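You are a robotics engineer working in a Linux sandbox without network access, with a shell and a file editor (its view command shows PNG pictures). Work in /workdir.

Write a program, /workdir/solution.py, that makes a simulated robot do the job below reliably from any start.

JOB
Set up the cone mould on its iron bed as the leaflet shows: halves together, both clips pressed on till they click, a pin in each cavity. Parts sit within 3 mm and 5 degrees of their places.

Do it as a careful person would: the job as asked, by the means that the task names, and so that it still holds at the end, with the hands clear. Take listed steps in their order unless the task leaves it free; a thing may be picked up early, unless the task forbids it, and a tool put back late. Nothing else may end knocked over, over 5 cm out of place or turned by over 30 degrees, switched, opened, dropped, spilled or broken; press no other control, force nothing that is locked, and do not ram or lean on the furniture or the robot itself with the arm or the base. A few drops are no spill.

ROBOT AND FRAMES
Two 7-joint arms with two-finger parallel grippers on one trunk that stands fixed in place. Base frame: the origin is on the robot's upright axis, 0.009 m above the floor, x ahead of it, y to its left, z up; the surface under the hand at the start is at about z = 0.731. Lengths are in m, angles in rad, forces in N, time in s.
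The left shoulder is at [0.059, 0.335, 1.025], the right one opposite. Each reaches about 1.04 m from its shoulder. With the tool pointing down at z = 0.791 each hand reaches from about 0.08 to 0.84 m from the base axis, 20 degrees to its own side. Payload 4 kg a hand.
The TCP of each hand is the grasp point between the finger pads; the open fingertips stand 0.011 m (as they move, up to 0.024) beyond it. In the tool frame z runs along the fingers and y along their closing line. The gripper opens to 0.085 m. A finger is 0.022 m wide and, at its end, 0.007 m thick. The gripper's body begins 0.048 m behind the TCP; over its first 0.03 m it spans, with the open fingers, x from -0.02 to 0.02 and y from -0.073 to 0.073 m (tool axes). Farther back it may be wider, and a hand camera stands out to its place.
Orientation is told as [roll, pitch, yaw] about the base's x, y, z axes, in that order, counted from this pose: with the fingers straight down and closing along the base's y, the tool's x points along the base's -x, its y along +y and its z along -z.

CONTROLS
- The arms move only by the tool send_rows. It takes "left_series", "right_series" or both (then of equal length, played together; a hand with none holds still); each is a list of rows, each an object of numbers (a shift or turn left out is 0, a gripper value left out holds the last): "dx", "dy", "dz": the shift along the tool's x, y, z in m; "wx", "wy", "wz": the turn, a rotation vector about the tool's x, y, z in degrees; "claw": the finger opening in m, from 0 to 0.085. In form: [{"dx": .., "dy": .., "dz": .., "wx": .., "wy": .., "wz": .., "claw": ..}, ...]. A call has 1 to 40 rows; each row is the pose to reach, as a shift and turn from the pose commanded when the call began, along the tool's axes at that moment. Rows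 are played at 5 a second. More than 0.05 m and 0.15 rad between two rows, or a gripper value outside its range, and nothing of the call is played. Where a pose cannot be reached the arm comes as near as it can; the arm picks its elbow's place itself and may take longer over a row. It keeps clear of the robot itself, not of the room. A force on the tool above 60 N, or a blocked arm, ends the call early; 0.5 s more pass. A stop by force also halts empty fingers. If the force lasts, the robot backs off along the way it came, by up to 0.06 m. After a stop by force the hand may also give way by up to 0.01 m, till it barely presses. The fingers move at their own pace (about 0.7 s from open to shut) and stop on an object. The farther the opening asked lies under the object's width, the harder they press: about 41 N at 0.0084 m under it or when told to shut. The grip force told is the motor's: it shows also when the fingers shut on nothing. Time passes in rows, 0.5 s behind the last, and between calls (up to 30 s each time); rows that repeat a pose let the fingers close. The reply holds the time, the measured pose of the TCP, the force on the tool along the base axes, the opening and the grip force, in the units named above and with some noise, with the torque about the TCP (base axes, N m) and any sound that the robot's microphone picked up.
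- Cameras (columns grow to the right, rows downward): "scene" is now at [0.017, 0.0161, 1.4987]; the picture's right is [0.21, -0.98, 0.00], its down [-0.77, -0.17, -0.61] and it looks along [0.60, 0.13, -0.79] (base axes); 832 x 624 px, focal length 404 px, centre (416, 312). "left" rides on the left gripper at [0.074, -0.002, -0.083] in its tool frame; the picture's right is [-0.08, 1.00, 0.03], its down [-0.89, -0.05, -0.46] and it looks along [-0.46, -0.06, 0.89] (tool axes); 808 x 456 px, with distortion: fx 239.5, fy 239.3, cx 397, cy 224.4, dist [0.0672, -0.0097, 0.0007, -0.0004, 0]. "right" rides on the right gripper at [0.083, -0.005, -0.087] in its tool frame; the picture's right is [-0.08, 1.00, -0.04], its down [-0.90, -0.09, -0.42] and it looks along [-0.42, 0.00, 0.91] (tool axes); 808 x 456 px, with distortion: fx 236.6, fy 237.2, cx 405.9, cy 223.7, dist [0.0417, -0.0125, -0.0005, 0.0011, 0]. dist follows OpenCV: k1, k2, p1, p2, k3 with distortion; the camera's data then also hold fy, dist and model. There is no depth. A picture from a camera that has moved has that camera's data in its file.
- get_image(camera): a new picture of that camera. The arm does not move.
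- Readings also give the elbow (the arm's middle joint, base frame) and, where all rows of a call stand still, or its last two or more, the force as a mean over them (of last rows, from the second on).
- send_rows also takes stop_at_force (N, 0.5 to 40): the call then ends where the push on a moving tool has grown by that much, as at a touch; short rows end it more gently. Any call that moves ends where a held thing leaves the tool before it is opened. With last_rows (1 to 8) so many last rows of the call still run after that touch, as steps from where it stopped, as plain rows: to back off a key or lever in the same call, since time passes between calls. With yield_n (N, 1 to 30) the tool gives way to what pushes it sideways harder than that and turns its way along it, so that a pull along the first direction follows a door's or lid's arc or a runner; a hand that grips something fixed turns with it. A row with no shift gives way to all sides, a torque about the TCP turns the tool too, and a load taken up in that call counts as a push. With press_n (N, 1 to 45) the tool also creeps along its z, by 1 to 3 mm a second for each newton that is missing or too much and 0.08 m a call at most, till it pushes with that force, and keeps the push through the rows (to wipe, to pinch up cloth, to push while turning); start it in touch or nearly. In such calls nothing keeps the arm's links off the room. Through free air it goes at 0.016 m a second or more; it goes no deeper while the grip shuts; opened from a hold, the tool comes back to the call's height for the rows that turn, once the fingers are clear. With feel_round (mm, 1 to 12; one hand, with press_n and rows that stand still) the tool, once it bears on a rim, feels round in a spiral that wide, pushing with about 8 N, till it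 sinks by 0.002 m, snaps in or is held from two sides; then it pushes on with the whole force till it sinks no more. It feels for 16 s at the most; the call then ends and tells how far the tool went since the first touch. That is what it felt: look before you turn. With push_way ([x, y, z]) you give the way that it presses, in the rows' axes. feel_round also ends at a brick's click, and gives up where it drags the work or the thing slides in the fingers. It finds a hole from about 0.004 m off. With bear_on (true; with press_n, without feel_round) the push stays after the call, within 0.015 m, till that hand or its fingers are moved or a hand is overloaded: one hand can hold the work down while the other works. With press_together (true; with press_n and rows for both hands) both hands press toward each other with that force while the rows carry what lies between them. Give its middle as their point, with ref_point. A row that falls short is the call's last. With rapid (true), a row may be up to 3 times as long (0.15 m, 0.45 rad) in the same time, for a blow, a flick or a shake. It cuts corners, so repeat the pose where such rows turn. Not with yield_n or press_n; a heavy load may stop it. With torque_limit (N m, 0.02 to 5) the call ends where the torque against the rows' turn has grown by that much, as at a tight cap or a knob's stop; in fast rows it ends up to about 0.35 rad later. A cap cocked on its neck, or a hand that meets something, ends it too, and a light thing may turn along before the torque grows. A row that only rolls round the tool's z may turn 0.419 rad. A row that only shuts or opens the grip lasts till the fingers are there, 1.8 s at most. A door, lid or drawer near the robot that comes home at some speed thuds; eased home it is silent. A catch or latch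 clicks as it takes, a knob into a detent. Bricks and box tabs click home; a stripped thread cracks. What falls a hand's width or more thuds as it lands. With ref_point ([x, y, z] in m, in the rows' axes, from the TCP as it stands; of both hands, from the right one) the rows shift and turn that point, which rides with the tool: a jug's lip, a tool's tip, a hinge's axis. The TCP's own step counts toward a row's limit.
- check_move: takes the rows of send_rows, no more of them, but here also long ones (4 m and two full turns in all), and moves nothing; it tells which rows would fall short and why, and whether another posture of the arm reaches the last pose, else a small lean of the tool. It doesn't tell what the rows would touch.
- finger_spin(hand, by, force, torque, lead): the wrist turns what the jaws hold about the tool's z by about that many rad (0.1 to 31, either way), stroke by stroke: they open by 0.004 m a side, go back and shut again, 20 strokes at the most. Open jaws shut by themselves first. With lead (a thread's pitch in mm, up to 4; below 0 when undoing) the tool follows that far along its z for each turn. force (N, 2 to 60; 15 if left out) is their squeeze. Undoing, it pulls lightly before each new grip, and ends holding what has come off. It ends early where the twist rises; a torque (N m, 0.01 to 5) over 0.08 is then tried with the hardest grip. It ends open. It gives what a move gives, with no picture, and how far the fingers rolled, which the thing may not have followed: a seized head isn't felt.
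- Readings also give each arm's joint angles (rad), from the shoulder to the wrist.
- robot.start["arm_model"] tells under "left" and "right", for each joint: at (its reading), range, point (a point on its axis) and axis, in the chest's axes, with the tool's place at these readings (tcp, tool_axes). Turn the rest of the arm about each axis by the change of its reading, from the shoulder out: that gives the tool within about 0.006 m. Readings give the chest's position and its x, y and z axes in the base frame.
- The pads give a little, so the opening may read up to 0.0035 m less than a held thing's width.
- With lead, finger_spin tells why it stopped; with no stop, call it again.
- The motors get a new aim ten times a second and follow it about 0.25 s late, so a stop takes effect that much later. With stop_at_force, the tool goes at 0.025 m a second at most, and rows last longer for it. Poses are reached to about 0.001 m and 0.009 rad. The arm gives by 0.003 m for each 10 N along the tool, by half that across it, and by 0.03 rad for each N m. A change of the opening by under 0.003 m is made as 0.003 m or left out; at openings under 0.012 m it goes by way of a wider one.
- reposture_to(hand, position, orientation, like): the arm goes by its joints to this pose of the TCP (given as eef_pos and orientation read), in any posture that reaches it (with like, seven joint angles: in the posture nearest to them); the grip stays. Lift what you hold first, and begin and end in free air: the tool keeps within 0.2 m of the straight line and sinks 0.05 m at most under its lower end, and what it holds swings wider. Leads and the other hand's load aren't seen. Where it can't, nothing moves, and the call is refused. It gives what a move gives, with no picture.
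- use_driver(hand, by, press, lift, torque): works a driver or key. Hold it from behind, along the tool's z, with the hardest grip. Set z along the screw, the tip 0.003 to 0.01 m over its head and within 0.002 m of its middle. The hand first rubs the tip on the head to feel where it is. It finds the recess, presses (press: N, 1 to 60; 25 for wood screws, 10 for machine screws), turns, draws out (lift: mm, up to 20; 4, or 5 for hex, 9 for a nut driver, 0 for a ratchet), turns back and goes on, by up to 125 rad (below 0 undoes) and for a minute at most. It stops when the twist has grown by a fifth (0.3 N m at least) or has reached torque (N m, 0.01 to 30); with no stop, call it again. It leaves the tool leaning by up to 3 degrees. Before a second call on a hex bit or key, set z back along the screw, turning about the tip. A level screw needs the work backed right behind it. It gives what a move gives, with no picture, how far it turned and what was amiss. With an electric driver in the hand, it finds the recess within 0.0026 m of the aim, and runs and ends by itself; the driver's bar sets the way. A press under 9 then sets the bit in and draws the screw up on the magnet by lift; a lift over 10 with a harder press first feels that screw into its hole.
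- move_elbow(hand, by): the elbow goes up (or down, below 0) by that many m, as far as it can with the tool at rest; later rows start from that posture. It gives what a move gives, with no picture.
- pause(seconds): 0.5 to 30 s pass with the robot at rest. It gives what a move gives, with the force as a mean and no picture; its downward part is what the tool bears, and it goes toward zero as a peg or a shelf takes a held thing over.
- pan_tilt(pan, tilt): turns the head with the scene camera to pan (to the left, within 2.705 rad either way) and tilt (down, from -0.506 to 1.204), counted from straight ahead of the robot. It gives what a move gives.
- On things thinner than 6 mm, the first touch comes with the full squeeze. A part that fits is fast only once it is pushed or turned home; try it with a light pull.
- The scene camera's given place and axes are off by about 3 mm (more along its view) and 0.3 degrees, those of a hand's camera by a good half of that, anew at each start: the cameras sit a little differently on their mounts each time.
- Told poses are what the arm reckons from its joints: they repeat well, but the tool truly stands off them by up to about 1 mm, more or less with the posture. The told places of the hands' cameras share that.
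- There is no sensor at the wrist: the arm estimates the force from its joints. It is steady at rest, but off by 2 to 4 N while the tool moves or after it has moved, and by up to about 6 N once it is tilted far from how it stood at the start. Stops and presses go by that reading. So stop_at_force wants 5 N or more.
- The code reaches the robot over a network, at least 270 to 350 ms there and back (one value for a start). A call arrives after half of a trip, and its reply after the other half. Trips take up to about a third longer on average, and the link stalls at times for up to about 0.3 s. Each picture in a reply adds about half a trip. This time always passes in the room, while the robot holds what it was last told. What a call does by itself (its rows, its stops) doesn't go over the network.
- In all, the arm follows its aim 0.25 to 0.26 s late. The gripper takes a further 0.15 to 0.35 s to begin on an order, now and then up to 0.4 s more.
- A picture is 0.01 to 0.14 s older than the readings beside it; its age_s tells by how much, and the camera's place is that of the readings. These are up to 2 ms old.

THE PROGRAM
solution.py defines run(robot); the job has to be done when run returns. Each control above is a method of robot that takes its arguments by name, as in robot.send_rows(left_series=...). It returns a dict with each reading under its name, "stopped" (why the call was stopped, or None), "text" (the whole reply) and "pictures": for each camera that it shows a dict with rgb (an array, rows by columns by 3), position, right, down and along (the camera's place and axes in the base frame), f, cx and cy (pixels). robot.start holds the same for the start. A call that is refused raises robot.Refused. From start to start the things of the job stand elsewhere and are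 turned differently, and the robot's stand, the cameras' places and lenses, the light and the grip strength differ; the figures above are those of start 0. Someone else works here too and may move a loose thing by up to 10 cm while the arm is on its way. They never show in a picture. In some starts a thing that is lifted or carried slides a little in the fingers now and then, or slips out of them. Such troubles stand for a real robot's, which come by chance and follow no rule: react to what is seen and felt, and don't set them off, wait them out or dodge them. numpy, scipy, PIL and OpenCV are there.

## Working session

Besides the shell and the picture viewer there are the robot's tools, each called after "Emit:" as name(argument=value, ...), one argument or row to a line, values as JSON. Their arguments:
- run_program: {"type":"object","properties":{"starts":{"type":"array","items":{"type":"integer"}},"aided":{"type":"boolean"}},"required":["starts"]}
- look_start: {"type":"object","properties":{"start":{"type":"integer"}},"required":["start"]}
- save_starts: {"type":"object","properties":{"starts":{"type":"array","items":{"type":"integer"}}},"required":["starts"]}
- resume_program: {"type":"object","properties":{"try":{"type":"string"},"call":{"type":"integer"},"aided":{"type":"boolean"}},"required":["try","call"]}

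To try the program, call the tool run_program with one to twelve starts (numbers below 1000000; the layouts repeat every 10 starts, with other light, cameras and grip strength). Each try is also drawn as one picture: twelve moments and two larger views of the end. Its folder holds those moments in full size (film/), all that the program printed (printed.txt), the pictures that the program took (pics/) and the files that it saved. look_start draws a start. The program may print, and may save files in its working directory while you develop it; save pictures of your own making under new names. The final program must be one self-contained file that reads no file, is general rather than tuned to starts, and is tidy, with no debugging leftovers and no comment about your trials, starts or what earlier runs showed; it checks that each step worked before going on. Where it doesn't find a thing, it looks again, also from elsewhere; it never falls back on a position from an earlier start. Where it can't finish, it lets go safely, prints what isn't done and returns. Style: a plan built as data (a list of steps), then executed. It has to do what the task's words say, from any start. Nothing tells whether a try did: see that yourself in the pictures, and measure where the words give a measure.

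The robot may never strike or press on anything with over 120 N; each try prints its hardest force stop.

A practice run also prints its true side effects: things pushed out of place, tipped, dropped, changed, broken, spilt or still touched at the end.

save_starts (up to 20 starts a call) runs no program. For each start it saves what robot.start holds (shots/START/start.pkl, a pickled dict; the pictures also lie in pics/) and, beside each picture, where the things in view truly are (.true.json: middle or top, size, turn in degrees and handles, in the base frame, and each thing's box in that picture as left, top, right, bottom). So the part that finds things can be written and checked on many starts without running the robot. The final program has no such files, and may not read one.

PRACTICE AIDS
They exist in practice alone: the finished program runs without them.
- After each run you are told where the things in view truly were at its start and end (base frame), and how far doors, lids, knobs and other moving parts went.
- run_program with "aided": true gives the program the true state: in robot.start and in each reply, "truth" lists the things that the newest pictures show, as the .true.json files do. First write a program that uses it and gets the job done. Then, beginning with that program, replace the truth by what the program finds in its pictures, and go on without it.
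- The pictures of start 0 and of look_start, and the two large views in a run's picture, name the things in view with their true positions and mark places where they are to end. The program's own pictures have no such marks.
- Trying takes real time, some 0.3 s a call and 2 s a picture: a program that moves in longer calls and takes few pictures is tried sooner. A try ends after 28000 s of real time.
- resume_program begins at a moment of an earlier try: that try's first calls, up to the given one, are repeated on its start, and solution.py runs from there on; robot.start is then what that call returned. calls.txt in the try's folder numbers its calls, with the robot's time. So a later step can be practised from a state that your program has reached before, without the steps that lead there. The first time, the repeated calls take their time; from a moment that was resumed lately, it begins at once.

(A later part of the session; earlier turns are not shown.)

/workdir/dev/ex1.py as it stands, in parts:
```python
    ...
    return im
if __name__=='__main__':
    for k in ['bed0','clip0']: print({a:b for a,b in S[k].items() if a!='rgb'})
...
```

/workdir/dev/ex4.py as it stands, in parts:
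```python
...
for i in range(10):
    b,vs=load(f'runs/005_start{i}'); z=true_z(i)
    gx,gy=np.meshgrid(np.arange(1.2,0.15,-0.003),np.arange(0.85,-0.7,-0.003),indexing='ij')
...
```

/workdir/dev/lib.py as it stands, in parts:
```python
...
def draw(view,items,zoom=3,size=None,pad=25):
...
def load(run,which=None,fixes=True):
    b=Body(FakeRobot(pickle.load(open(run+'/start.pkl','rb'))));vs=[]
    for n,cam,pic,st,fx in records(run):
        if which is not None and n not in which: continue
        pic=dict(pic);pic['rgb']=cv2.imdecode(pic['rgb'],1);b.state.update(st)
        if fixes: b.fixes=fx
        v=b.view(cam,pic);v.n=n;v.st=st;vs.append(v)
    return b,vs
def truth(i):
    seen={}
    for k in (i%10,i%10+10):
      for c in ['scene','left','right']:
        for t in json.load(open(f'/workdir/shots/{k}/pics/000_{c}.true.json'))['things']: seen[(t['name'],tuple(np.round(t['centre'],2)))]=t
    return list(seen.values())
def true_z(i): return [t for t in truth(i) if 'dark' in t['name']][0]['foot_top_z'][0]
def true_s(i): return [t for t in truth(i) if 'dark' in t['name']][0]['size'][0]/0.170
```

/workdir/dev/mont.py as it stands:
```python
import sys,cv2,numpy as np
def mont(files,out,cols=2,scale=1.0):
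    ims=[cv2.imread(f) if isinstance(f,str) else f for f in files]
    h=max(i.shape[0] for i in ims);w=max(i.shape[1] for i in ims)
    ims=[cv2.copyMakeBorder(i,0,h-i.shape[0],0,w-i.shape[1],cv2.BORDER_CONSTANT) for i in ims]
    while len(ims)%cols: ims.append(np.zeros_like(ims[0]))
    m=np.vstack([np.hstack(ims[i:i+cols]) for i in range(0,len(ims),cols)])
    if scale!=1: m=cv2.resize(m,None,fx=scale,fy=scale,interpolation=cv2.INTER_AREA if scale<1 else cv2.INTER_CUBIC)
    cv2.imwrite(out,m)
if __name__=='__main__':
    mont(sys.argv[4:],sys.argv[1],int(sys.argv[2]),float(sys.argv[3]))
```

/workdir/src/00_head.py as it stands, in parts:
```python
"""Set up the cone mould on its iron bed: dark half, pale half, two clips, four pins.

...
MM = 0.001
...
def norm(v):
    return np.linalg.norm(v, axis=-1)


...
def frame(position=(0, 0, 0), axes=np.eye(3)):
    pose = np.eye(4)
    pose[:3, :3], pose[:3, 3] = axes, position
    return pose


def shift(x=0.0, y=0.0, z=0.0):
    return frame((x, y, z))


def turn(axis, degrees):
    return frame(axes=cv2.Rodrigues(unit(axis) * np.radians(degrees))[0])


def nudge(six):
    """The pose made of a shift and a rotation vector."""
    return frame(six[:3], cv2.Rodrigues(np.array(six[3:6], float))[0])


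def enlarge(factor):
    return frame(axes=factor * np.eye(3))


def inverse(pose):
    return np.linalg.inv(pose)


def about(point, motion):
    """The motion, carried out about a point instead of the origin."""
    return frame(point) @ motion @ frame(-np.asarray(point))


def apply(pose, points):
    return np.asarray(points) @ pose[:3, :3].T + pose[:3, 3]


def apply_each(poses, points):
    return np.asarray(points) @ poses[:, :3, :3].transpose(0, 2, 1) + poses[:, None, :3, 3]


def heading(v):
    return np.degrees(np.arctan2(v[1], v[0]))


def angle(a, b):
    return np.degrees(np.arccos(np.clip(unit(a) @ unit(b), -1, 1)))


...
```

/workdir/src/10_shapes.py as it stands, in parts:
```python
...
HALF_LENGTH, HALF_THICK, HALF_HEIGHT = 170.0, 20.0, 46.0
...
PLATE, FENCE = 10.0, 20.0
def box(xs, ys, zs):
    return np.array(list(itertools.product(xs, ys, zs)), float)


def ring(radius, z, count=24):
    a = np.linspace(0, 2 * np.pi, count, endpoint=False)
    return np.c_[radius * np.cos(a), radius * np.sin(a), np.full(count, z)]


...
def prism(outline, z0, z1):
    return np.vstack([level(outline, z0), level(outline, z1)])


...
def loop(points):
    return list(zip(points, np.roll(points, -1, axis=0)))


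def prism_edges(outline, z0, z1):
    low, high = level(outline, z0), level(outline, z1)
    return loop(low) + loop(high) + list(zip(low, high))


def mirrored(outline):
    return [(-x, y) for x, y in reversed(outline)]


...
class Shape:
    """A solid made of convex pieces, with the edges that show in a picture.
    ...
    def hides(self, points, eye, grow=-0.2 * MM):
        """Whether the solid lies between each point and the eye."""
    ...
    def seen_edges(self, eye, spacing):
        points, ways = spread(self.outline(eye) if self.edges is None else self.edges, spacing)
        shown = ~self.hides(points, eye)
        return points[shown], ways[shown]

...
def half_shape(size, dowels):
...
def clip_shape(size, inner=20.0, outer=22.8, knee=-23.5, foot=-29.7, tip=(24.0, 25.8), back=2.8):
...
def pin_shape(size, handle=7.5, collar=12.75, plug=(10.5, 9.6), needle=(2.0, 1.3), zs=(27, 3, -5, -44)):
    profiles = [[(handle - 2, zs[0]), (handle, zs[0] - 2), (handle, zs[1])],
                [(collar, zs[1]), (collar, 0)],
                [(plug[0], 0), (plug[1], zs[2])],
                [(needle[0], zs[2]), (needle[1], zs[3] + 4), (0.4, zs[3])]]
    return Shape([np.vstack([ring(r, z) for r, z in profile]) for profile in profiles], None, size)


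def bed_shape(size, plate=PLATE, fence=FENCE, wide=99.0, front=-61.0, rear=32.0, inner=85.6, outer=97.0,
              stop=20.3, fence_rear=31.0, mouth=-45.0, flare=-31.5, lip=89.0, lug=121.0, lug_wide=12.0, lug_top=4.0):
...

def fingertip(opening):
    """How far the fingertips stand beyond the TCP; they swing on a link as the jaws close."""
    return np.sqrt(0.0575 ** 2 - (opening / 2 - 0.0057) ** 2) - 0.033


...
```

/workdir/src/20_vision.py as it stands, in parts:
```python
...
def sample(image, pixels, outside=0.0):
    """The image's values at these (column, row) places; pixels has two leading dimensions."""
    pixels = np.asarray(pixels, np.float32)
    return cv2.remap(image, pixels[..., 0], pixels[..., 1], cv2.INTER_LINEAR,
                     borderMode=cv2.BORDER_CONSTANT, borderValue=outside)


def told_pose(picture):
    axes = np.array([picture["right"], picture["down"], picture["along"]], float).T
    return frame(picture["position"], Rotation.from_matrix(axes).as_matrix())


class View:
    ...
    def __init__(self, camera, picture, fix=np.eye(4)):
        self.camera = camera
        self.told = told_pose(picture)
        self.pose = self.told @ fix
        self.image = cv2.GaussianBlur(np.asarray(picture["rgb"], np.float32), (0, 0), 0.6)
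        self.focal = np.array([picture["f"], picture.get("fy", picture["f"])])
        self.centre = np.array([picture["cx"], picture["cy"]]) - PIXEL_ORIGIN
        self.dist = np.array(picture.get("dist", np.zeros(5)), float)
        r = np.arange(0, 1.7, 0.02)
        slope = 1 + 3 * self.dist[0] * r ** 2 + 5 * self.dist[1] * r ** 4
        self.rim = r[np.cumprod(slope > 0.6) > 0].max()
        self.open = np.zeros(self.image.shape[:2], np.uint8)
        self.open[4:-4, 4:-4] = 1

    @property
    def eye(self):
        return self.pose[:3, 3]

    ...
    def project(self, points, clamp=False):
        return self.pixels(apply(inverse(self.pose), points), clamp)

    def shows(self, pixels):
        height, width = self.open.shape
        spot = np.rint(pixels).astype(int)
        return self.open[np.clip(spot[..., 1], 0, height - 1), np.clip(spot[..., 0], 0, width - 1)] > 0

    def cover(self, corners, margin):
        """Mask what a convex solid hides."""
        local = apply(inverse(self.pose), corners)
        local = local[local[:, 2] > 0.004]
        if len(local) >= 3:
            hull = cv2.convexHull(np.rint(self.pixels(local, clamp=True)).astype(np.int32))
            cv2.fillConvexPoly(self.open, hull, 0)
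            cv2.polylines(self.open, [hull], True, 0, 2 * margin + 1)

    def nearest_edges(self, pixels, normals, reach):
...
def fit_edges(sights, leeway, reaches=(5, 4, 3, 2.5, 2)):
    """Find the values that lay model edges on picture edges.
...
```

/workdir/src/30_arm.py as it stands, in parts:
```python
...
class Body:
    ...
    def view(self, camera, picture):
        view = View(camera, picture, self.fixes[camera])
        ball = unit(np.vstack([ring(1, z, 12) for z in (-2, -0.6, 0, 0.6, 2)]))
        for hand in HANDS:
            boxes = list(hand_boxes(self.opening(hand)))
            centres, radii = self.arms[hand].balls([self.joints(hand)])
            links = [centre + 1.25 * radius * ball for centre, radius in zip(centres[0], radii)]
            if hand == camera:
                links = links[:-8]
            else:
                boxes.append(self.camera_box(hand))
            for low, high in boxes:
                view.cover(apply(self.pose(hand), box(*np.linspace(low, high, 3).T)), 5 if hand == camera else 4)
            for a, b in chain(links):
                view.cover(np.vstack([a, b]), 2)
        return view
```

View /workdir/pics/a.png

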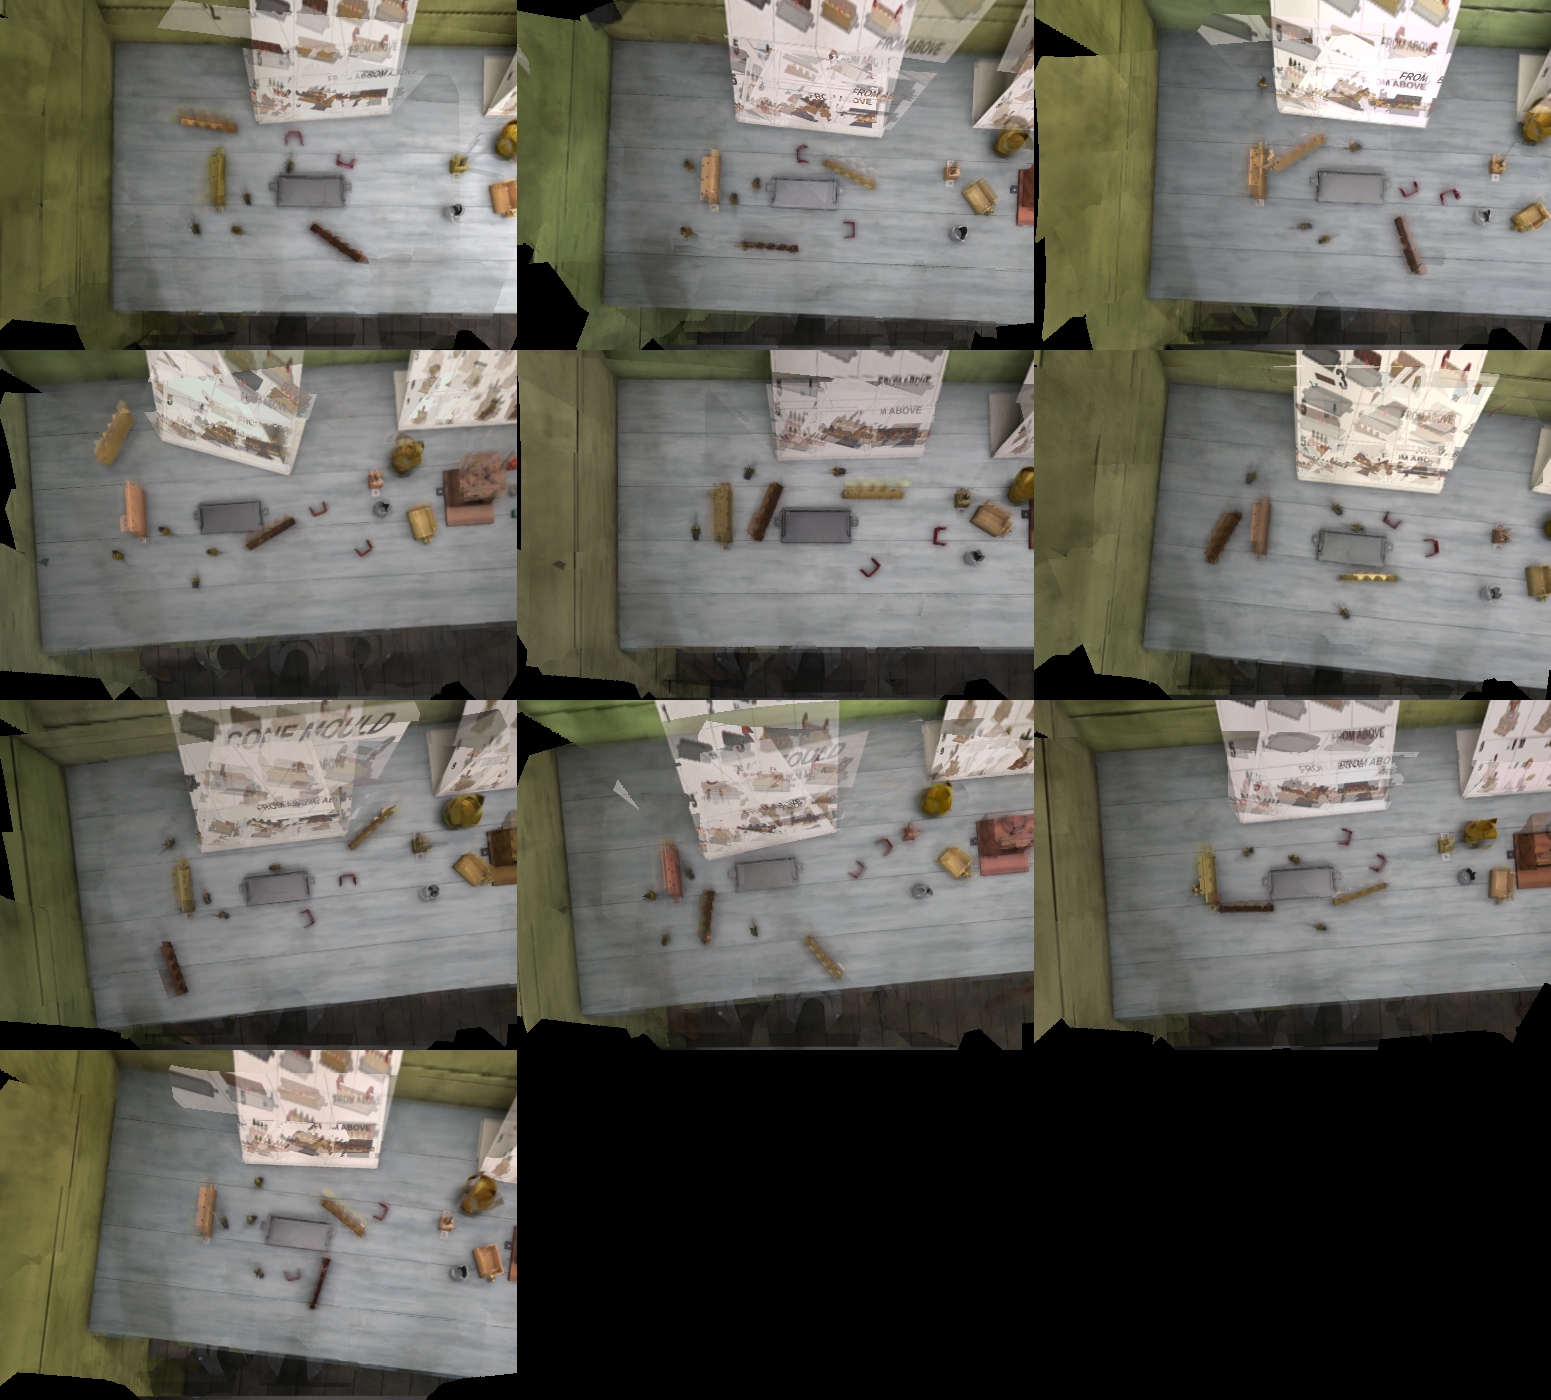

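View /workdir/pics/b.png

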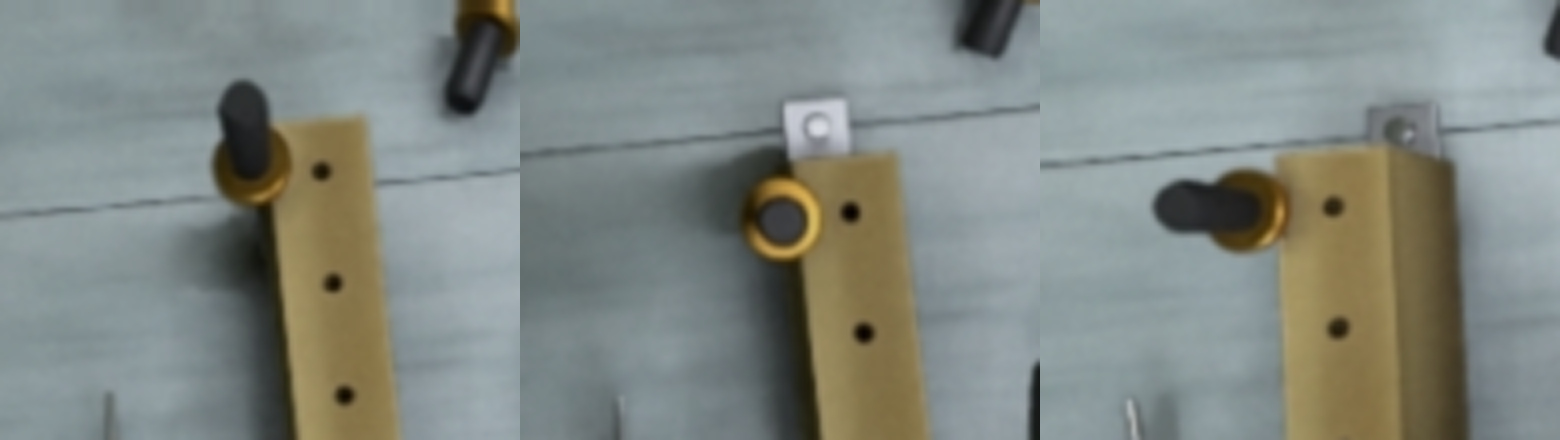

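```bash
cd /workdir; python3 - <<'E'
import re
s=open('src/20_vision.py').read()
s=s.replace('''        self.open[4:-4, 4:-4] = 1
''','''        self.open[4:-4, 4:-4] = 1
        self.tints = {}
''')
s=s.replace('''def told_pose(picture):''','''def ramp(value, low, high):
    return np.clip((value - low) / (high - low), 0, 1)


def told_pose(picture):''')
s=s.replace('''    def cover(self, corners, margin):
        """Mask what a convex solid hides."""
        local = apply(inverse(self.pose), corners)
        local = local[local[:, 2] > 0.004]
        if len(local) >= 3:
            hull = cv2.convexHull(np.rint(self.pixels(local, clamp=True)).astype(np.int32))
            cv2.fillConvexPoly(self.open, hull, 0)
            cv2.polylines(self.open, [hull], True, 0, 2 * margin + 1)
''','''    def blank(self, mask, corners, margin):
        """Clear the mask where a convex solid shows."""
        local = apply(inverse(self.pose), corners)
        local = local[local[:, 2] > 0.004]
        if len(local) >= 3:
            hull = cv2.convexHull(np.rint(self.pixels(local, clamp=True)).astype(np.int32))
            cv2.fillConvexPoly(mask, hull, 0)
            cv2.polylines(mask, [hull], True, 0, 2 * margin + 1)

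    def learn_tints(self, bench_points):
        """Rate each pixel from 0 to 1 for each material, by its colour against the bare bench."""
        pixels = self.project(bench_points)
        pixels = pixels[self.shows(pixels)]
        colours = sample(self.image, pixels[None])[0] if len(pixels) > 30 else self.image[::9, ::9].reshape(-1, 3)
        warmth = np.log((colours[:, 0] + 8) / (colours[:, 2] + 8))
        bench = np.median(colours[warmth <= np.percentile(warmth, 25) + 0.15], axis=0)
        red, green, blue = cv2.split(np.log((self.image + 8) / (bench + 8)))
        light, reddish, yellowish = (red + green + blue) / 3, red - green, green - blue
        hue, warm = np.degrees(np.arctan2(yellowish, reddish)), red - blue
        self.tints = {
            "red": ramp(reddish, 0.12, 0.35) * ramp(hue, 32, 20),
            "wood": ramp(warm, 0.15, 0.35) * ramp(hue, 8, 20) * ramp(hue, 95, 82),
            "brass": ramp(warm, 0.2, 0.5) * ramp(hue, 45, 58) * ramp(hue, 100, 88),
            "black": ramp(light, -0.25, -0.75) * ramp(np.hypot(reddish, yellowish), 0.4, 0.25),
            "paper": ramp(light + 1.5 * np.minimum(warm, 0.15), 0.0, 0.5) * ramp(warm, 0.45, 0.3),
        }
''')
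s+='''NO_EVIDENCE = 0.35


class Evidence:
    """The materials seen in several views, leaving out what known things may account for."""

    def __init__(self, views, known=()):
        self.views, self.known, self.maps = list(views), list(known), {}

    def tint_map(self, view, tint):
        if (view, tint) not in self.maps:
            clear, unlike = np.ones_like(view.open), view.open.copy()
            for thing in self.known:
                for piece in thing.shape.pieces:
                    mask = unlike if tint in thing.kind.mimics else clear
                    corners = apply(thing.pose, piece)
                    view.blank(mask, np.vstack([corners, (corners + np.roll(corners, 1, 0)) / 2]), 2)
            values = view.tints[tint] - np.float32(NO_EVIDENCE)
            telling = ((unlike > 0) & ((clear > 0) | (values > 0))).astype(np.float32)
            self.maps[view, tint] = cv2.merge([values * telling, telling])
        return self.maps[view, tint]

    def at(self, tint, points):
        """From -0.5 (something else) to 1 (this material in every view) for points of shape (n, m, 3)."""
        total = sum(sample(self.tint_map(view, tint), view.project(points)) for view in self.views)
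        return total[..., 0] / (total[..., 1] + 0.1 * len(self.views)) / (1 - NO_EVIDENCE)

    def merit(self, probes, poses):
        return sum(weight * self.at(tint, apply_each(poses, points)).mean(1) for tint, weight, points in probes)


def search(merit, spans, tries=1200, kept=16, rounds=7):
    """Good sets of values within plus or minus their spans, best first."""
    chance = np.random.default_rng(0)
    values = chance.uniform(-1, 1, (tries, len(spans)))
    values[0] = 0
    values = values[np.argsort(-merit(values * spans))[:kept]]
    for scatter in np.geomspace(0.2, 0.015, rounds):
        brood = values[:, None] + scatter * chance.normal(size=(kept, 24, len(spans))) * chance.random((kept, 24, len(spans)))
        brood[:, 0] = values
        brood = np.clip(brood, -1.1, 1.1)
        merits = merit(brood.reshape(-1, len(spans)) * spans).reshape(kept, -1)
        values = brood[np.arange(kept), merits.argmax(1)]
    order = np.argsort(-merits.max(1))
    return values[order] * spans, merits.max(1)[order]


'''
open('src/20_vision.py','w').write(s)
s=open('src/30_arm.py').read()
s=s.replace("view.cover(","view.blank(view.open, ")
open('src/30_arm.py','w').write(s)
s=open('src/00_head.py').read()
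s=s.replace('''def enlarge(''','''def nudges(sixes):
    poses = np.tile(np.eye(4), (len(sixes), 1, 1))
    poses[:, :3, 3], poses[:, :3, :3] = sixes[:, :3], Rotation.from_rotvec(sixes[:, 3:6]).as_matrix()
    return poses


def enlarge(''')
open('src/00_head.py','w').write(s)
s=open('src/10_shapes.py').read()
s=s.replace('''def fingertip(''','''def rack_shape(size, wide=17.0, long=80.0, top=46.0):
    outline = [(wide, -long), (wide, long), (-wide, long), (-wide, -long)]
    return Shape([prism(outline, 0, top)], prism_edges(outline, 0, top), size)


def leaflet_face(across, up):
    """Points on the leaflet's leaning front, which stands on the x axis."""
    return np.array([(x, 0.34 * v, 0.94 * v) for x in across for v in up])


def leaflet_shape(size):
    front = leaflet_face((-200, 200), (0, 268))[[0, 1, 3, 2]]
    return Shape([np.vstack([front, box((-200, 200), (183,), (0,))])], loop(front), size)


def fingertip(''')
open('src/10_shapes.py','w').write(s)
E
cat > src/40_bench.py <<'E'
# ---------------------------------------------------------------------------------------------
# What is on the bench
# ---------------------------------------------------------------------------------------------

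@dataclass(eq=False)
class Kind:
    """A sort of thing: its shape, where which material shows (probes), the materials that it may be
    taken for (mimics), the ways it can rest on a level top, and turns that keep its outline (twins)."""
    name: str
    shape: Shape
    probes: list = field(default_factory=list)
    mimics: tuple = ()
    rests: list = field(default_factory=list)
    twins: list = field(default_factory=list)
    heart: np.ndarray = None

    def __post_init__(self):
        self.heart = self.shape.middle if self.heart is None else self.heart
        self.twins = [np.eye(4)] + [about(self.heart, twin) for twin in self.twins]
        rests = [rest @ frame(-self.heart) for rest in self.rests]
        self.rests = [shift(z=-apply(rest, self.shape.corners)[:, 2].min()) @ rest for rest in rests]


def make_kinds(size):
    mm = size * MM
    upright, over = np.eye(4), turn(X, 180)
    wood = box(np.linspace(-82, 82, 12), (-7, 8), (3, 43)) * mm
    bend = [(21.4, 1.4), (21.4, -8), (21.4, -17), (23.5, -27), (8, 1.4)]
    halves = {name: Kind(name, half_shape(size, dowels), [("wood", 1, wood)], mimics,
                         [upright, turn(X, -90), over] + [turn(X, 90 + tip) for tip in tips],
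                         [turn(axis, 180) for axis in (X, Y, Z)], Z * HALF_HEIGHT / 2 * mm)
              for name, dowels, tips, mimics in (("dark half", True, (-22, 22), ("wood", "brass", "red", "black")),
                                                 ("pale half", False, (0,), ("wood", "brass")))}
    return halves | {
        "clip": Kind("clip", clip_shape(size), [("red", 1, prism(bend + mirrored(bend), -6, 6)[:, [2, 0, 1]] * mm)],
                     ("red",), [turn(Y, 90), over, upright, turn(X, 85)], [], -Z * 10 * mm),
        "pin": Kind("pin", pin_shape(size),
                    [("brass", 0.5, np.vstack([ring(11, 1, 10), ring(8, -3, 6)]) * mm),
                     ("black", 0.5, np.vstack([ring(5.5, z, 6) for z in (12, 18, 24)]) * mm)],
                    ("brass", "black", "wood"), [turn(X, 103)], [], np.zeros(3)),
        "rack": Kind("rack", rack_shape(size), [("wood", 1, box((-15, 15), np.linspace(-77, 77, 8), (3, 43)) * mm)],
                     ("wood", "brass", "red"), [upright]),
        "bed": Kind("bed", bed_shape(size), mimics=("black",)),
    }


@dataclass(eq=False)
class Thing:
    kind: Kind
    pose: np.ndarray
    quality: float = 1.0
    resting: bool = True

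    @property
    def shape(self):
        return self.kind.shape

    @property
    def place(self):
        return apply(self.pose, self.kind.heart)

    def depth(self, points):
        return self.shape.depth(apply(inverse(self.pose), points))


RESTING = np.array([4 * MM, 4 * MM, 0.4 * MM, 0.004, 0.004, 0.1])
FREE = np.array([4 * MM, 4 * MM, 4 * MM, 0.1, 0.1, 0.1])
GOOD_ENOUGH = 0.3


def refine(thing, evidence, leeway, axes=np.eye(3), reaches=(5, 3.5, 2.5, 2)):
    """The thing with its edges laid on the pictures; it shifts and turns along the axes by about leeway."""
    pivot = frame(thing.place, axes)
    onward = inverse(pivot) @ thing.pose
    screens = [(other.shape, other.pose) for other in evidence.known]
    views = [view for view in evidence.views if view.shows(view.project(apply(thing.pose, thing.shape.corners))).any()]
    if not views:
        return Thing(thing.kind, thing.pose, 0.0, thing.resting)
    sights = [(thing.shape, view, lambda v, eye=inverse(view.pose) @ pivot: eye @ nudge(v) @ onward, screens)
              for view in views]
    fit = fit_edges(sights, leeway, reaches)
    pose = pivot @ nudge(fit.values) @ onward
    colour = ramp(evidence.merit(thing.kind.probes, pose[None])[0], -0.1, 0.35) if thing.kind.probes else 1.0
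    return Thing(thing.kind, pose, fit.support * colour * fit.count / (fit.count + 10), thing.resting)


def hunt(guess, evidence, spans, leeway, axes=np.eye(3), tries=1200):
    """The best pose for a thing within the spans (shifts and turns along the axes) around a guess."""
    kind, pivot = guess.kind, frame(guess.place, axes)
    onward = inverse(pivot) @ guess.pose
    values, merits = search(lambda v: evidence.merit(kind.probes, pivot @ nudges(v) @ onward), np.array(spans), tries)
    best, tried = Thing(kind, guess.pose, 0.0, guess.resting), []
    for pose in (pivot @ nudges(values) @ onward)[merits > max(0.1, 0.75 * merits[0])]:
        corners = apply(pose, kind.shape.corners)
        if len(tried) < 3 and all(tree.query(corners)[0].max() > 10 * MM for tree in tried):
            tried.append(cKDTree(corners))
            for twin in kind.twins:
                found = refine(Thing(kind, pose @ twin, 0.0, guess.resting), evidence, leeway, axes)
                best = max(best, found, key=lambda thing: thing.quality)
    return best


def grid(xs, ys, z):
    x, y = np.meshgrid(xs, ys, indexing="ij")
    return np.stack([x, y, np.full_like(x, z)], -1)


def bench_height(views):
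    """The height at which the grain of the bench agrees between the views."""
    grains = []
    for view in views:
        grey = np.log(view.image.mean(2) + 8)
        grains.append(np.clip(grey - cv2.GaussianBlur(grey, (0, 0), 4), -0.04, 0.04) * view.open)

    def agreement(z):
        points = grid(np.arange(0.3, 0.8, 0.003), np.arange(-0.4, 0.4, 0.008), z)
        layers = np.array([sample(grain, view.project(points)) for view, grain in zip(views, grains)])
        return (layers.sum(0) ** 2 - (layers ** 2).sum(0)).sum()

    return max(np.arange(0.68, 0.80, 0.002), key=agreement)


def edge_directions(image, shown):
    """Edge strength, capped, as a vector at twice the edge's angle."""
    grey = np.log(image + 8)
    slope = (cv2.Sobel(grey, cv2.CV_32F, 0, 1) + 1j * cv2.Sobel(grey, cv2.CV_32F, 1, 0)) / 8
    doubled = slope ** 2 / (np.abs(slope) ** 2 + 0.04 ** 2) * ndimage.binary_erosion(shown, iterations=2)
    return np.dstack([doubled.real, doubled.imag]).astype(np.float32)


def fit_bed(views, pose, size, screens=(), reaches=(6, 4, 3, 2.5, 2)):
    """The bed's pose, the size of the kit and the quality of the match."""
    def moved(v):
        return pose @ shift(*v[:3]) @ turn(Z, v[3])

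    shape = bed_shape(size)
    fit = fit_edges([(shape, view, lambda v, eye=inverse(view.pose): eye @ moved(v) @ enlarge(1 + v[4]), screens)
                     for view in views], (4 * MM, 4 * MM, 3 * MM, 3, 0.04), reaches)
    return moved(fit.values), size * (1 + fit.values[4]), fit.support


def find_bed(views, z):
    """Slide the outline of the bed over top views of the bench, then fit the best places."""
    cell = 0.002
    points = grid(np.arange(0.2, 1.1, cell), np.arange(-0.6, 0.6, cell), z + (PLATE + FENCE) / 2 * MM)
    edges, seen = 0, 1
    for view in views:
        pixels = view.project(points)
        edges = edges + edge_directions(sample(view.image, pixels).mean(2), view.shows(pixels))
        seen = seen + view.shows(pixels)
    edges = cv2.GaussianBlur((edges / seen[..., None]).astype(np.float32), (0, 0), 1.0)
    half, leads = 70, []
    for size in (0.92, 0.98, 1.04):
        outline, ways = bed_shape(size).seen_edges(np.array([0, 0, 0.5]), cell)
        weights = np.where(np.abs(ways[:, 0]) > 0.7, 1.0, 2.0) * (np.abs(ways[:, 2]) < 0.5)
        for yaw in range(0, 360, 4):
            spots = np.rint(apply(turn(Z, yaw), outline)[:, :2] / cell).astype(int) + half
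            doubled = -np.exp(2j * np.radians(heading(ways.T) + yaw)) * weights / weights.sum()
            stencil = np.zeros((2 * half + 1, 2 * half + 1, 2), np.float32)
            np.add.at(stencil, tuple(spots.T), np.c_[doubled.real, doubled.imag])
            _, merit, _, (column, row) = cv2.minMaxLoc(cv2.matchTemplate(edges, stencil, cv2.TM_CCORR))
            leads.append((merit, shift(*points[row + half, column + half, :2], z) @ turn(Z, yaw), size))
    leads.sort(key=lambda lead: -lead[0])
    return max((fit_bed(views, pose, size) for _, pose, size in leads[:10]), key=lambda found: found[2])


def find_leaflet(views, bed):
    """The standing card behind the bed: paper inside its border, something else outside."""
    evidence = Evidence(views)

    def border(margin):
        across, up = np.linspace(-200 - margin, 200 + margin, 11), np.linspace(-margin, 268 + margin, 8)
        return np.vstack([leaflet_face(across, up[[0, -1]]), leaflet_face(across[[0, -1]], up)]) * MM

    pose, size = bed @ shift(y=0.16), 1.0
    for margin, spans in ((25, (0.2, 0.14, 0.4, 0.15)), (10, (0.04, 0.04, 0.15, 0.1)), (4, (0.015, 0.015, 0.05, 0.05))):
        probes = [("paper", 1, border(-margin)), ("paper", -1, border(margin))]

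        def merit(values):
            poses = pose @ nudges(values)
            poses[:, :3, :3] *= size + values[:, 6, None, None]
            return evidence.merit(probes, poses)

        values, merits = search(merit, np.insert(spans, 2, (0, 0, 0)), tries=2000, kept=8)
        pose, size = pose @ nudge(values[0]), size + values[0, 6]
    return Thing(Kind("leaflet", leaflet_shape(size), mimics=("wood", "brass", "red", "black")), pose, merits[0])


class Bench:
    """The bench as last seen: its top and bounds, the fixed things, and the parts of the kit."""

    def __init__(self, pose, size):
        self.size, self.kinds = size, make_kinds(size)
        self.bed = Thing(self.kinds["bed"], pose)
        self.fixed, self.parts = [self.bed], []
        self.left, self.right, self.front, self.back = -0.5, 0.45, -0.3, 0.3
        self.clutter = np.zeros((0, 3))

    @property
    def z(self):
        return self.bed.pose[2, 3]

    def top(self, cell, height=0.0, inset=0.0):
        """Points over the part of the bench where the kit may lie."""
        return apply(self.bed.pose, grid(np.arange(self.left + inset, self.right, cell),
                                         np.arange(self.front + inset, self.back - inset, cell), height))

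    def tint(self, view):
        points = self.top(0.012).reshape(-1, 3)
        for thing in self.fixed:
            local = inverse(thing.pose)
            points = points[~thing.shape.hides(apply(local, points), apply(local, view.eye), 5 * MM)]
        view.learn_tints(points)
        return view

    def find_bounds(self, view):
        """Find the side wall, the back wall and the front edge, where the bench's colour ends."""
        def border(axis, steps, others):
            points = grid(steps, others, 0) if axis == 0 else grid(others, steps, 0).transpose(1, 0, 2)
            pixels = view.project(apply(self.bed.pose, points))
            colours, shown = np.log(sample(view.image, pixels) + 8), view.shows(pixels)
            both = shown[4:] & shown[:-4]
            change = (np.clip((colours[:-4] - colours[4:])[..., 2], -0.5, 0.5) * both).sum(1) / (both.sum(1) + 8)
            first = np.argmax(change > 0.6 * change.max())
            return steps[first + change[first:first + 5].argmax() + 2]

        self.left = border(0, np.arange(-0.4, -0.9, -0.004), np.arange(-0.25, 0.3, 0.005))
        self.back = border(1, np.arange(0.2, 0.7, 0.004), np.arange(self.left + 0.02, self.left + 0.2, 0.002))
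        self.front = border(1, np.arange(-0.2, -0.6, -0.004), np.arange(-0.35, 0.35, 0.005))

    def leads(self, kind, evidence):
        """Places where the kind's material shows in the views, most promising first."""
        cell, large = 0.004, kind.shape.radius > 0.06
        found = []
        for tint, _, _ in kind.probes:
            layers = np.array([self.top(cell, height, 0.015) for height in np.arange(0.012, 0.04 if large else 0.08, 0.011)])
            values = np.array([evidence.at(tint, layer) for layer in layers])
            values = ndimage.gaussian_filter(np.maximum(values, 0) ** 2, (0, 1, 1) * np.array(3.0 if large else 1.3))
            values[1:] *= 0.8
            peaks = (values == ndimage.maximum_filter(values, (15, 7, 7))) & (values > 0.04)
            found += list(layers[peaks][np.argsort(-values[peaks])][:12])
        return found

    def find(self, kind, count, views, known):
        """Up to count things of this kind that are not among the known ones."""
        evidence, found, spare = Evidence(views, known), [], []
        leads = self.leads(kind, evidence)
        span = 0.012 if kind.name == "pin" else 0.9 * kind.shape.radius
        for rests in (kind.rests[:1], kind.rests[1:] + [None]):
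            for lead in leads:
                if len(found) == count or any(thing.depth(lead) < 4 * MM for thing in evidence.known):
                    continue
                best = max((self.hunt_at(kind, lead, rest, span, evidence) for rest in rests),
                           key=lambda thing: thing.quality + 0.05 * thing.resting)
                if best.quality > 0.55 and self.has_room(best, evidence.known):
                    found.append(best)
                    evidence = Evidence(views, known + found)
                else:
                    spare.append(best)
        for thing in sorted(spare, key=lambda thing: -thing.quality - 0.05 * thing.resting):
            if len(found) < count and thing.quality > GOOD_ENOUGH and self.has_room(thing, known + found):
                found.append(thing)
        return found

    def hunt_at(self, kind, lead, rest, span, evidence):
        if rest is None:
            guess = Thing(kind, frame(lead - kind.heart), resting=False)
            return hunt(guess, evidence, (span, span, min(span, 0.03), 2.6, 2.6, 2.6), FREE, tries=6000)
        guess = Thing(kind, shift(*lead[:2], self.z) @ rest)
        return hunt(guess, evidence, (span, span, 0, 0, 0, np.pi), RESTING)

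    def has_room(self, thing, others):
        inside = apply(thing.pose, np.vstack([points for _, _, points in thing.kind.probes]))
        clash = [np.mean(other.depth(inside) < 0) for other in others]
        return inside[:, 2].min() > self.z - 3 * MM and max(clash) < 0.2


E
cat > dev/ex5.py <<'E'
from lib import *
def describe(t,i):
    c=apply(t.pose,t.shape.middle)
    tt=min([x for x in truth(i) if t.kind.name.split()[-1] in x['name']] or [dict(centre=c*0,yaw=0,name='-')],key=lambda x:norm(x['centre']-c))
    yaw={'pin':heading(-t.pose[:3,2])-90,'clip':heading(t.pose[:3,2])}.get(t.kind.name,heading(t.pose[:3,0]))
    return '%s q%.2f %s %s dyaw %.0f tilt %.0f'%(tt['name'][:4],t.quality,'' if t.resting else 'FREE',((c-tt['centre'])*1e3).round(0),(yaw-tt['yaw']+180)%360-180,angle(t.pose[:3,2],Z))
if __name__=='__main__':
  ims=[];out={}
  for i in range(10):
    b,vs=load(f'runs/005_start{i}');t=time.time()
    z=bench_height(vs);t1=time.time()
    pose,size,q=find_bed(vs,z);t2=time.time()
    print('==',i,'z %.4f %.4f true %.3f'%(z,pose[2,3],true_z(i)),pose[:2,3],'yaw %.1f size %.3f true %.3f q %.2f'%(heading(pose[:3,0]),size,true_s(i),q),'%.1f %.1f'%(t1-t,t2-t1))
    B=Bench(pose,size)
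    B.find_bounds(vs[0])
    for v in vs:B.tint(v)
    lf=find_leaflet(vs,pose);B.fixed.append(lf)
    for v in vs:B.tint(v)
    B.fixed+=B.find(B.kinds['rack'],1,vs,B.fixed)
    print('  %.3f %.3f %.3f'%(B.left,B.back,B.front),describe(lf,i),'rack %.2f'%B.fixed[-1].quality,(inverse(pose)@B.fixed[-1].pose)[:3,3],'%.1fs'%(time.time()-t2))
    for k,n in(('pale half',2),('clip',2),('pin',4)):
        t=time.time();f=B.find(B.kinds[k],n,vs,B.fixed+B.parts);B.parts+=f
        print('  ',' | '.join(describe(x,i) for x in f),'%.1fs'%(time.time()-t))
    out[i]=(pose,size,[(t.kind.name,t.pose) for t in B.fixed+B.parts])
    ims.append(draw(vs[3],[(t.shape,t.pose) for t in B.fixed+B.parts],1))
  mont(ims[2:8],'pics/a.png');pickle.dump(out,open('dev/found.pkl','wb'))
E
python3 dev/ex5.py
```

```text
== 0 z 0.7320 0.7311 true 0.731 [ 0.6385 -0.0797] yaw -90.0 size 1.007 true 1.012 q 0.41 0.4 3.9
  -0.584 0.428 -0.384 moul q0.45  [ 8.  2. -3.] dyaw 1 tilt 0 rack 0.47 [-0.2704  0.0182  0.0015] 4.4s
   pale q0.47  [ 1.  0. -1.] dyaw 180 tilt 0 | dark q0.45  [ 1.  3. -1.] dyaw -0 tilt 0 15.6s
   red  q0.41  [-0.  1.  0.] dyaw -1 tilt 90 | red  q0.36  [2. 1. 0.] dyaw 4 tilt 90 1.9s
   pier q0.47  [0. 1. 0.] dyaw 1 tilt 103 | pier q0.46 FREE [-0.  1. -0.] dyaw -0 tilt 100 | pier q0.38 FREE [-2.  2.  5.] dyaw 3 tilt 116 | pier q0.33  [-4. -3.  0.] dyaw 122 tilt 103 8.4s
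== 1 z 0.7320 0.7327 true 0.731 [ 0.6325 -0.0125] yaw -92.4 size 0.984 true 0.982 q 0.57 0.4 3.8
  -0.588 0.424 -0.380 moul q0.56  [-3. -4. -3.] dyaw 1 tilt 0 rack 0.40 [-0.2687  0.0267 -0.0015] 4.5s
   dark q0.58  [ 6. -2.  1.] dyaw 0 tilt 0 | pale q0.52  [ 1. -0. -2.] dyaw -180 tilt 0 14.4s
   red  q0.60 FREE [ 1. -1. -2.] dyaw 0 tilt 90 | red  q0.52 FREE [ 1.  1. -1.] dyaw 0 tilt 93 1.4s
   pier q0.55 FREE [ 1.  1. -4.] dyaw -3 tilt 99 | pier q0.54 FREE [ 1.  1. -4.] dyaw -1 tilt 102 | pier q0.54 FREE [ 1. -2. -3.] dyaw 1 tilt 100 | pier q0.47  [-1.  2.  2.] dyaw 0 tilt 103 7.6s
== 2 z 0.7400 0.7382 true 0.739 [ 0.6532 -0.0985] yaw -92.2 size 1.004 true 1.006 q 0.54 0.4 3.7
  -0.592 0.544 -0.380 - q0.64  [ 938. -111.  873.] dyaw -96 tilt 0 rack 0.64 [-0.2695  0.021  -0.0005] 0.8s
   pale q0.68  [ 1. -1. -1.] dyaw 180 tilt 0 | dark q0.54  [ 2.  5. -1.] dyaw 0 tilt 0 12.4s
   red  q0.51  [ 2.  0. -1.] dyaw 0 tilt 90 | red  q0.47  [ 2.  1. -1.] dyaw -1 tilt 90 1.8s
   pier q0.61  [ 1. -1. -1.] dyaw -0 tilt 103 | pier q0.57 FREE [ 1. -1. -2.] dyaw -1 tilt 102 8.1s
== 3 z 0.7280 0.7274 true 0.732 [0.7111 0.1578] yaw -86.4 size 0.942 true 0.929 q 0.58 0.4 3.7
  -0.592 0.424 -0.384 - q0.59  [979. 163. 863.] dyaw -105 tilt 0 rack 0.56 [-0.2729  0.0225  0.0017] 0.9s
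   pale q0.63  [ 4.  2. -4.] dyaw -180 tilt 0 | dark q0.59  [-2. -3. -4.] dyaw -0 tilt 0 1.2s
   red  q0.51  [ 1. -3. -4.] dyaw 1 tilt 90 | red  q0.50  [ 2. -2. -4.] dyaw -1 tilt 90 1.0s
   pier q0.55  [ 0. -1. -4.] dyaw 1 tilt 103 | pier q0.54  [ 0. -0. -4.] dyaw -1 tilt 103 | pier q0.50  [ 3.  2. -4.] dyaw -1 tilt 103 | pier q0.49  [ 2.  2. -3.] dyaw -0 tilt 103 5.6s
== 4 z 0.7460 0.7461 true 0.749 [ 0.6871 -0.0458] yaw -90.2 size 1.049 true 1.041 q 0.59 0.5 3.7
  -0.584 0.412 -0.388 - q0.45  [ 982. -115.  892.] dyaw -89 tilt 0 rack 0.56 [-0.2724  0.0209  0.0444] 2.6s
   dark q0.55  [ 4.  2. -4.] dyaw 0 tilt 0 | pale q0.67  [ 2. -2. -3.] dyaw 180 tilt 0 1.1s
   red  q0.54  [ 3. -3. -2.] dyaw -1 tilt 90 | red  q0.53  [ 3. -2. -2.] dyaw 0 tilt 90 1.8s
   pier q0.60  [ 2. -2. -3.] dyaw 1 tilt 103 | pier q0.59 FREE [1. 1. 1.] dyaw -146 tilt 8 | pier q0.58 FREE [ 3.  0. -6.] dyaw 2 tilt 102 | pier q0.54 FREE [1. 2. 1.] dyaw 1 tilt 104 8.0s
== 5 z 0.7320 0.7298 true 0.731 [ 0.621  -0.1029] yaw -95.7 size 1.007 true 1.006 q 0.53 0.4 3.5
  -0.588 0.436 -0.380 moul q0.56  [ 2. -1. -3.] dyaw 0 tilt 0 rack 0.49 [-0.2708  0.0213 -0.002 ] 4.1s
   pale q0.59  [ 2. -1. -2.] dyaw -180 tilt 0 | dark q0.43  [ 1.  6. -0.] dyaw 0 tilt 0 13.6s
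   red  q0.50  [ 1. -1. -1.] dyaw -0 tilt 90 | red  q0.49  [ 3. -1. -1.] dyaw 2 tilt 90 1.7s
   pier q0.56  [ 1. -1. -1.] dyaw 1 tilt 103 | pier q0.50  [ 1. -0. -1.] dyaw -1 tilt 103 | pier q0.50  [-0. -1. -1.] dyaw 2 tilt 103 | pier q0.48  [ 0.  2. -1.] dyaw -0 tilt 103 8.0s
== 6 z 0.7400 0.7394 true 0.737 [0.6484 0.0188] yaw -83.6 size 0.949 true 0.941 q 0.51 0.5 3.8
  -0.580 0.424 -0.376 moul q0.42  [ 9. 23. 15.] dyaw 0 tilt 0 rack 0.44 [-0.2739  0.008  -0.0011] 3.9s
   pale q0.63 FREE [ 0. -0. -2.] dyaw 180 tilt 1 | dark q0.41  [ 3. -2.  2.] dyaw -1 tilt 0 14.2s
   red  q0.40  [ 0. -2.  2.] dyaw -0 tilt 90 | red  q0.39  [-0. -2.  2.] dyaw -3 tilt 90 1.3s
   pier q0.61 FREE [-3.  2.  0.] dyaw 1 tilt 104 | pier q0.48  [-2.  1.  2.] dyaw 0 tilt 103 | pier q0.46  [-2.  1.  2.] dyaw 1 tilt 103 | pier q0.34  [ 1. -4.  3.] dyaw 4 tilt 103 7.9s
== 7 z 0.7440 0.7441 true 0.741 [0.6912 0.1046] yaw -84.7 size 0.936 true 0.935 q 0.59 0.4 3.6
  -0.584 0.404 -0.388 - q0.56  [861.  95. 877.] dyaw -78 tilt 0 rack 0.68 [-0.2693  0.0081 -0.0005] 1.1s
   pale q0.55  [2. 2. 3.] dyaw 180 tilt 0 | dark q0.62  [1. 3. 5.] dyaw -0 tilt 0 0.8s
   red  q0.57  [-0.  0.  4.] dyaw -0 tilt 90 | red  q0.56 FREE [-1. -0.  5.] dyaw 1 tilt 90 1.3s
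   pier q0.57  [-1. -3.  3.] dyaw -0 tilt 103 | pier q0.62  [-1. -3.  3.] dyaw -0 tilt 103 | pier q0.51  [-1. -1.  3.] dyaw 2 tilt 103 | pier q0.41  [-2. -3.  3.] dyaw -0 tilt 103 6.2s
== 8 z 0.7400 0.7387 true 0.738 [0.6645 0.048 ] yaw -86.1 size 0.971 true 0.971 q 0.54 0.4 3.6
  -0.588 0.416 -0.380 - q0.51  [947.  26. 871.] dyaw -85 tilt 0 rack 0.66 [-0.2701  0.0072 -0.001 ] 0.8s
   pale q0.60  [ 1. -1.  2.] dyaw 180 tilt 0 | dark q0.50  [-4. -2.  1.] dyaw -0 tilt 0 16.4s
   red  q0.52  [ 1. -1.  0.] dyaw -1 tilt 90 | red  q0.50  [ 0. -1.  1.] dyaw 0 tilt 90 3.3s
   pier q0.55  [-1. -3.  1.] dyaw 1 tilt 103 | pier q0.55  [-2. -2.  1.] dyaw 1 tilt 103 | pier q0.54  [ 1. -2.  1.] dyaw -1 tilt 103 | pier q0.53 FREE [ 2. -1. -2.] dyaw 17 tilt 101 6.5s
== 9 z 0.7400 0.7408 true 0.740 [ 0.6628 -0.0456] yaw -97.0 size 0.949 true 0.929 q 0.49 0.4 3.8
  -0.588 0.412 -0.384 - q0.59  [943. -80. 863.] dyaw -92 tilt 0 rack 0.44 [-0.2686  0.0214  0.0014] 4.1s
   pale q0.57  [2. 2. 2.] dyaw -180 tilt 0 | dark q0.45  [-0. -3.  3.] dyaw -0 tilt 0 15.7s
   red  q0.45  [3. 3. 2.] dyaw -1 tilt 90 | red  q0.44  [ 1. -1.  2.] dyaw -1 tilt 90 1.6s
   pier q0.50  [ 0. -0.  1.] dyaw -1 tilt 103 | pier q0.47  [ 1. -0.  1.] dyaw 1 tilt 103 | pier q0.45  [1. 0. 1.] dyaw 2 tilt 103 8.0s
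```

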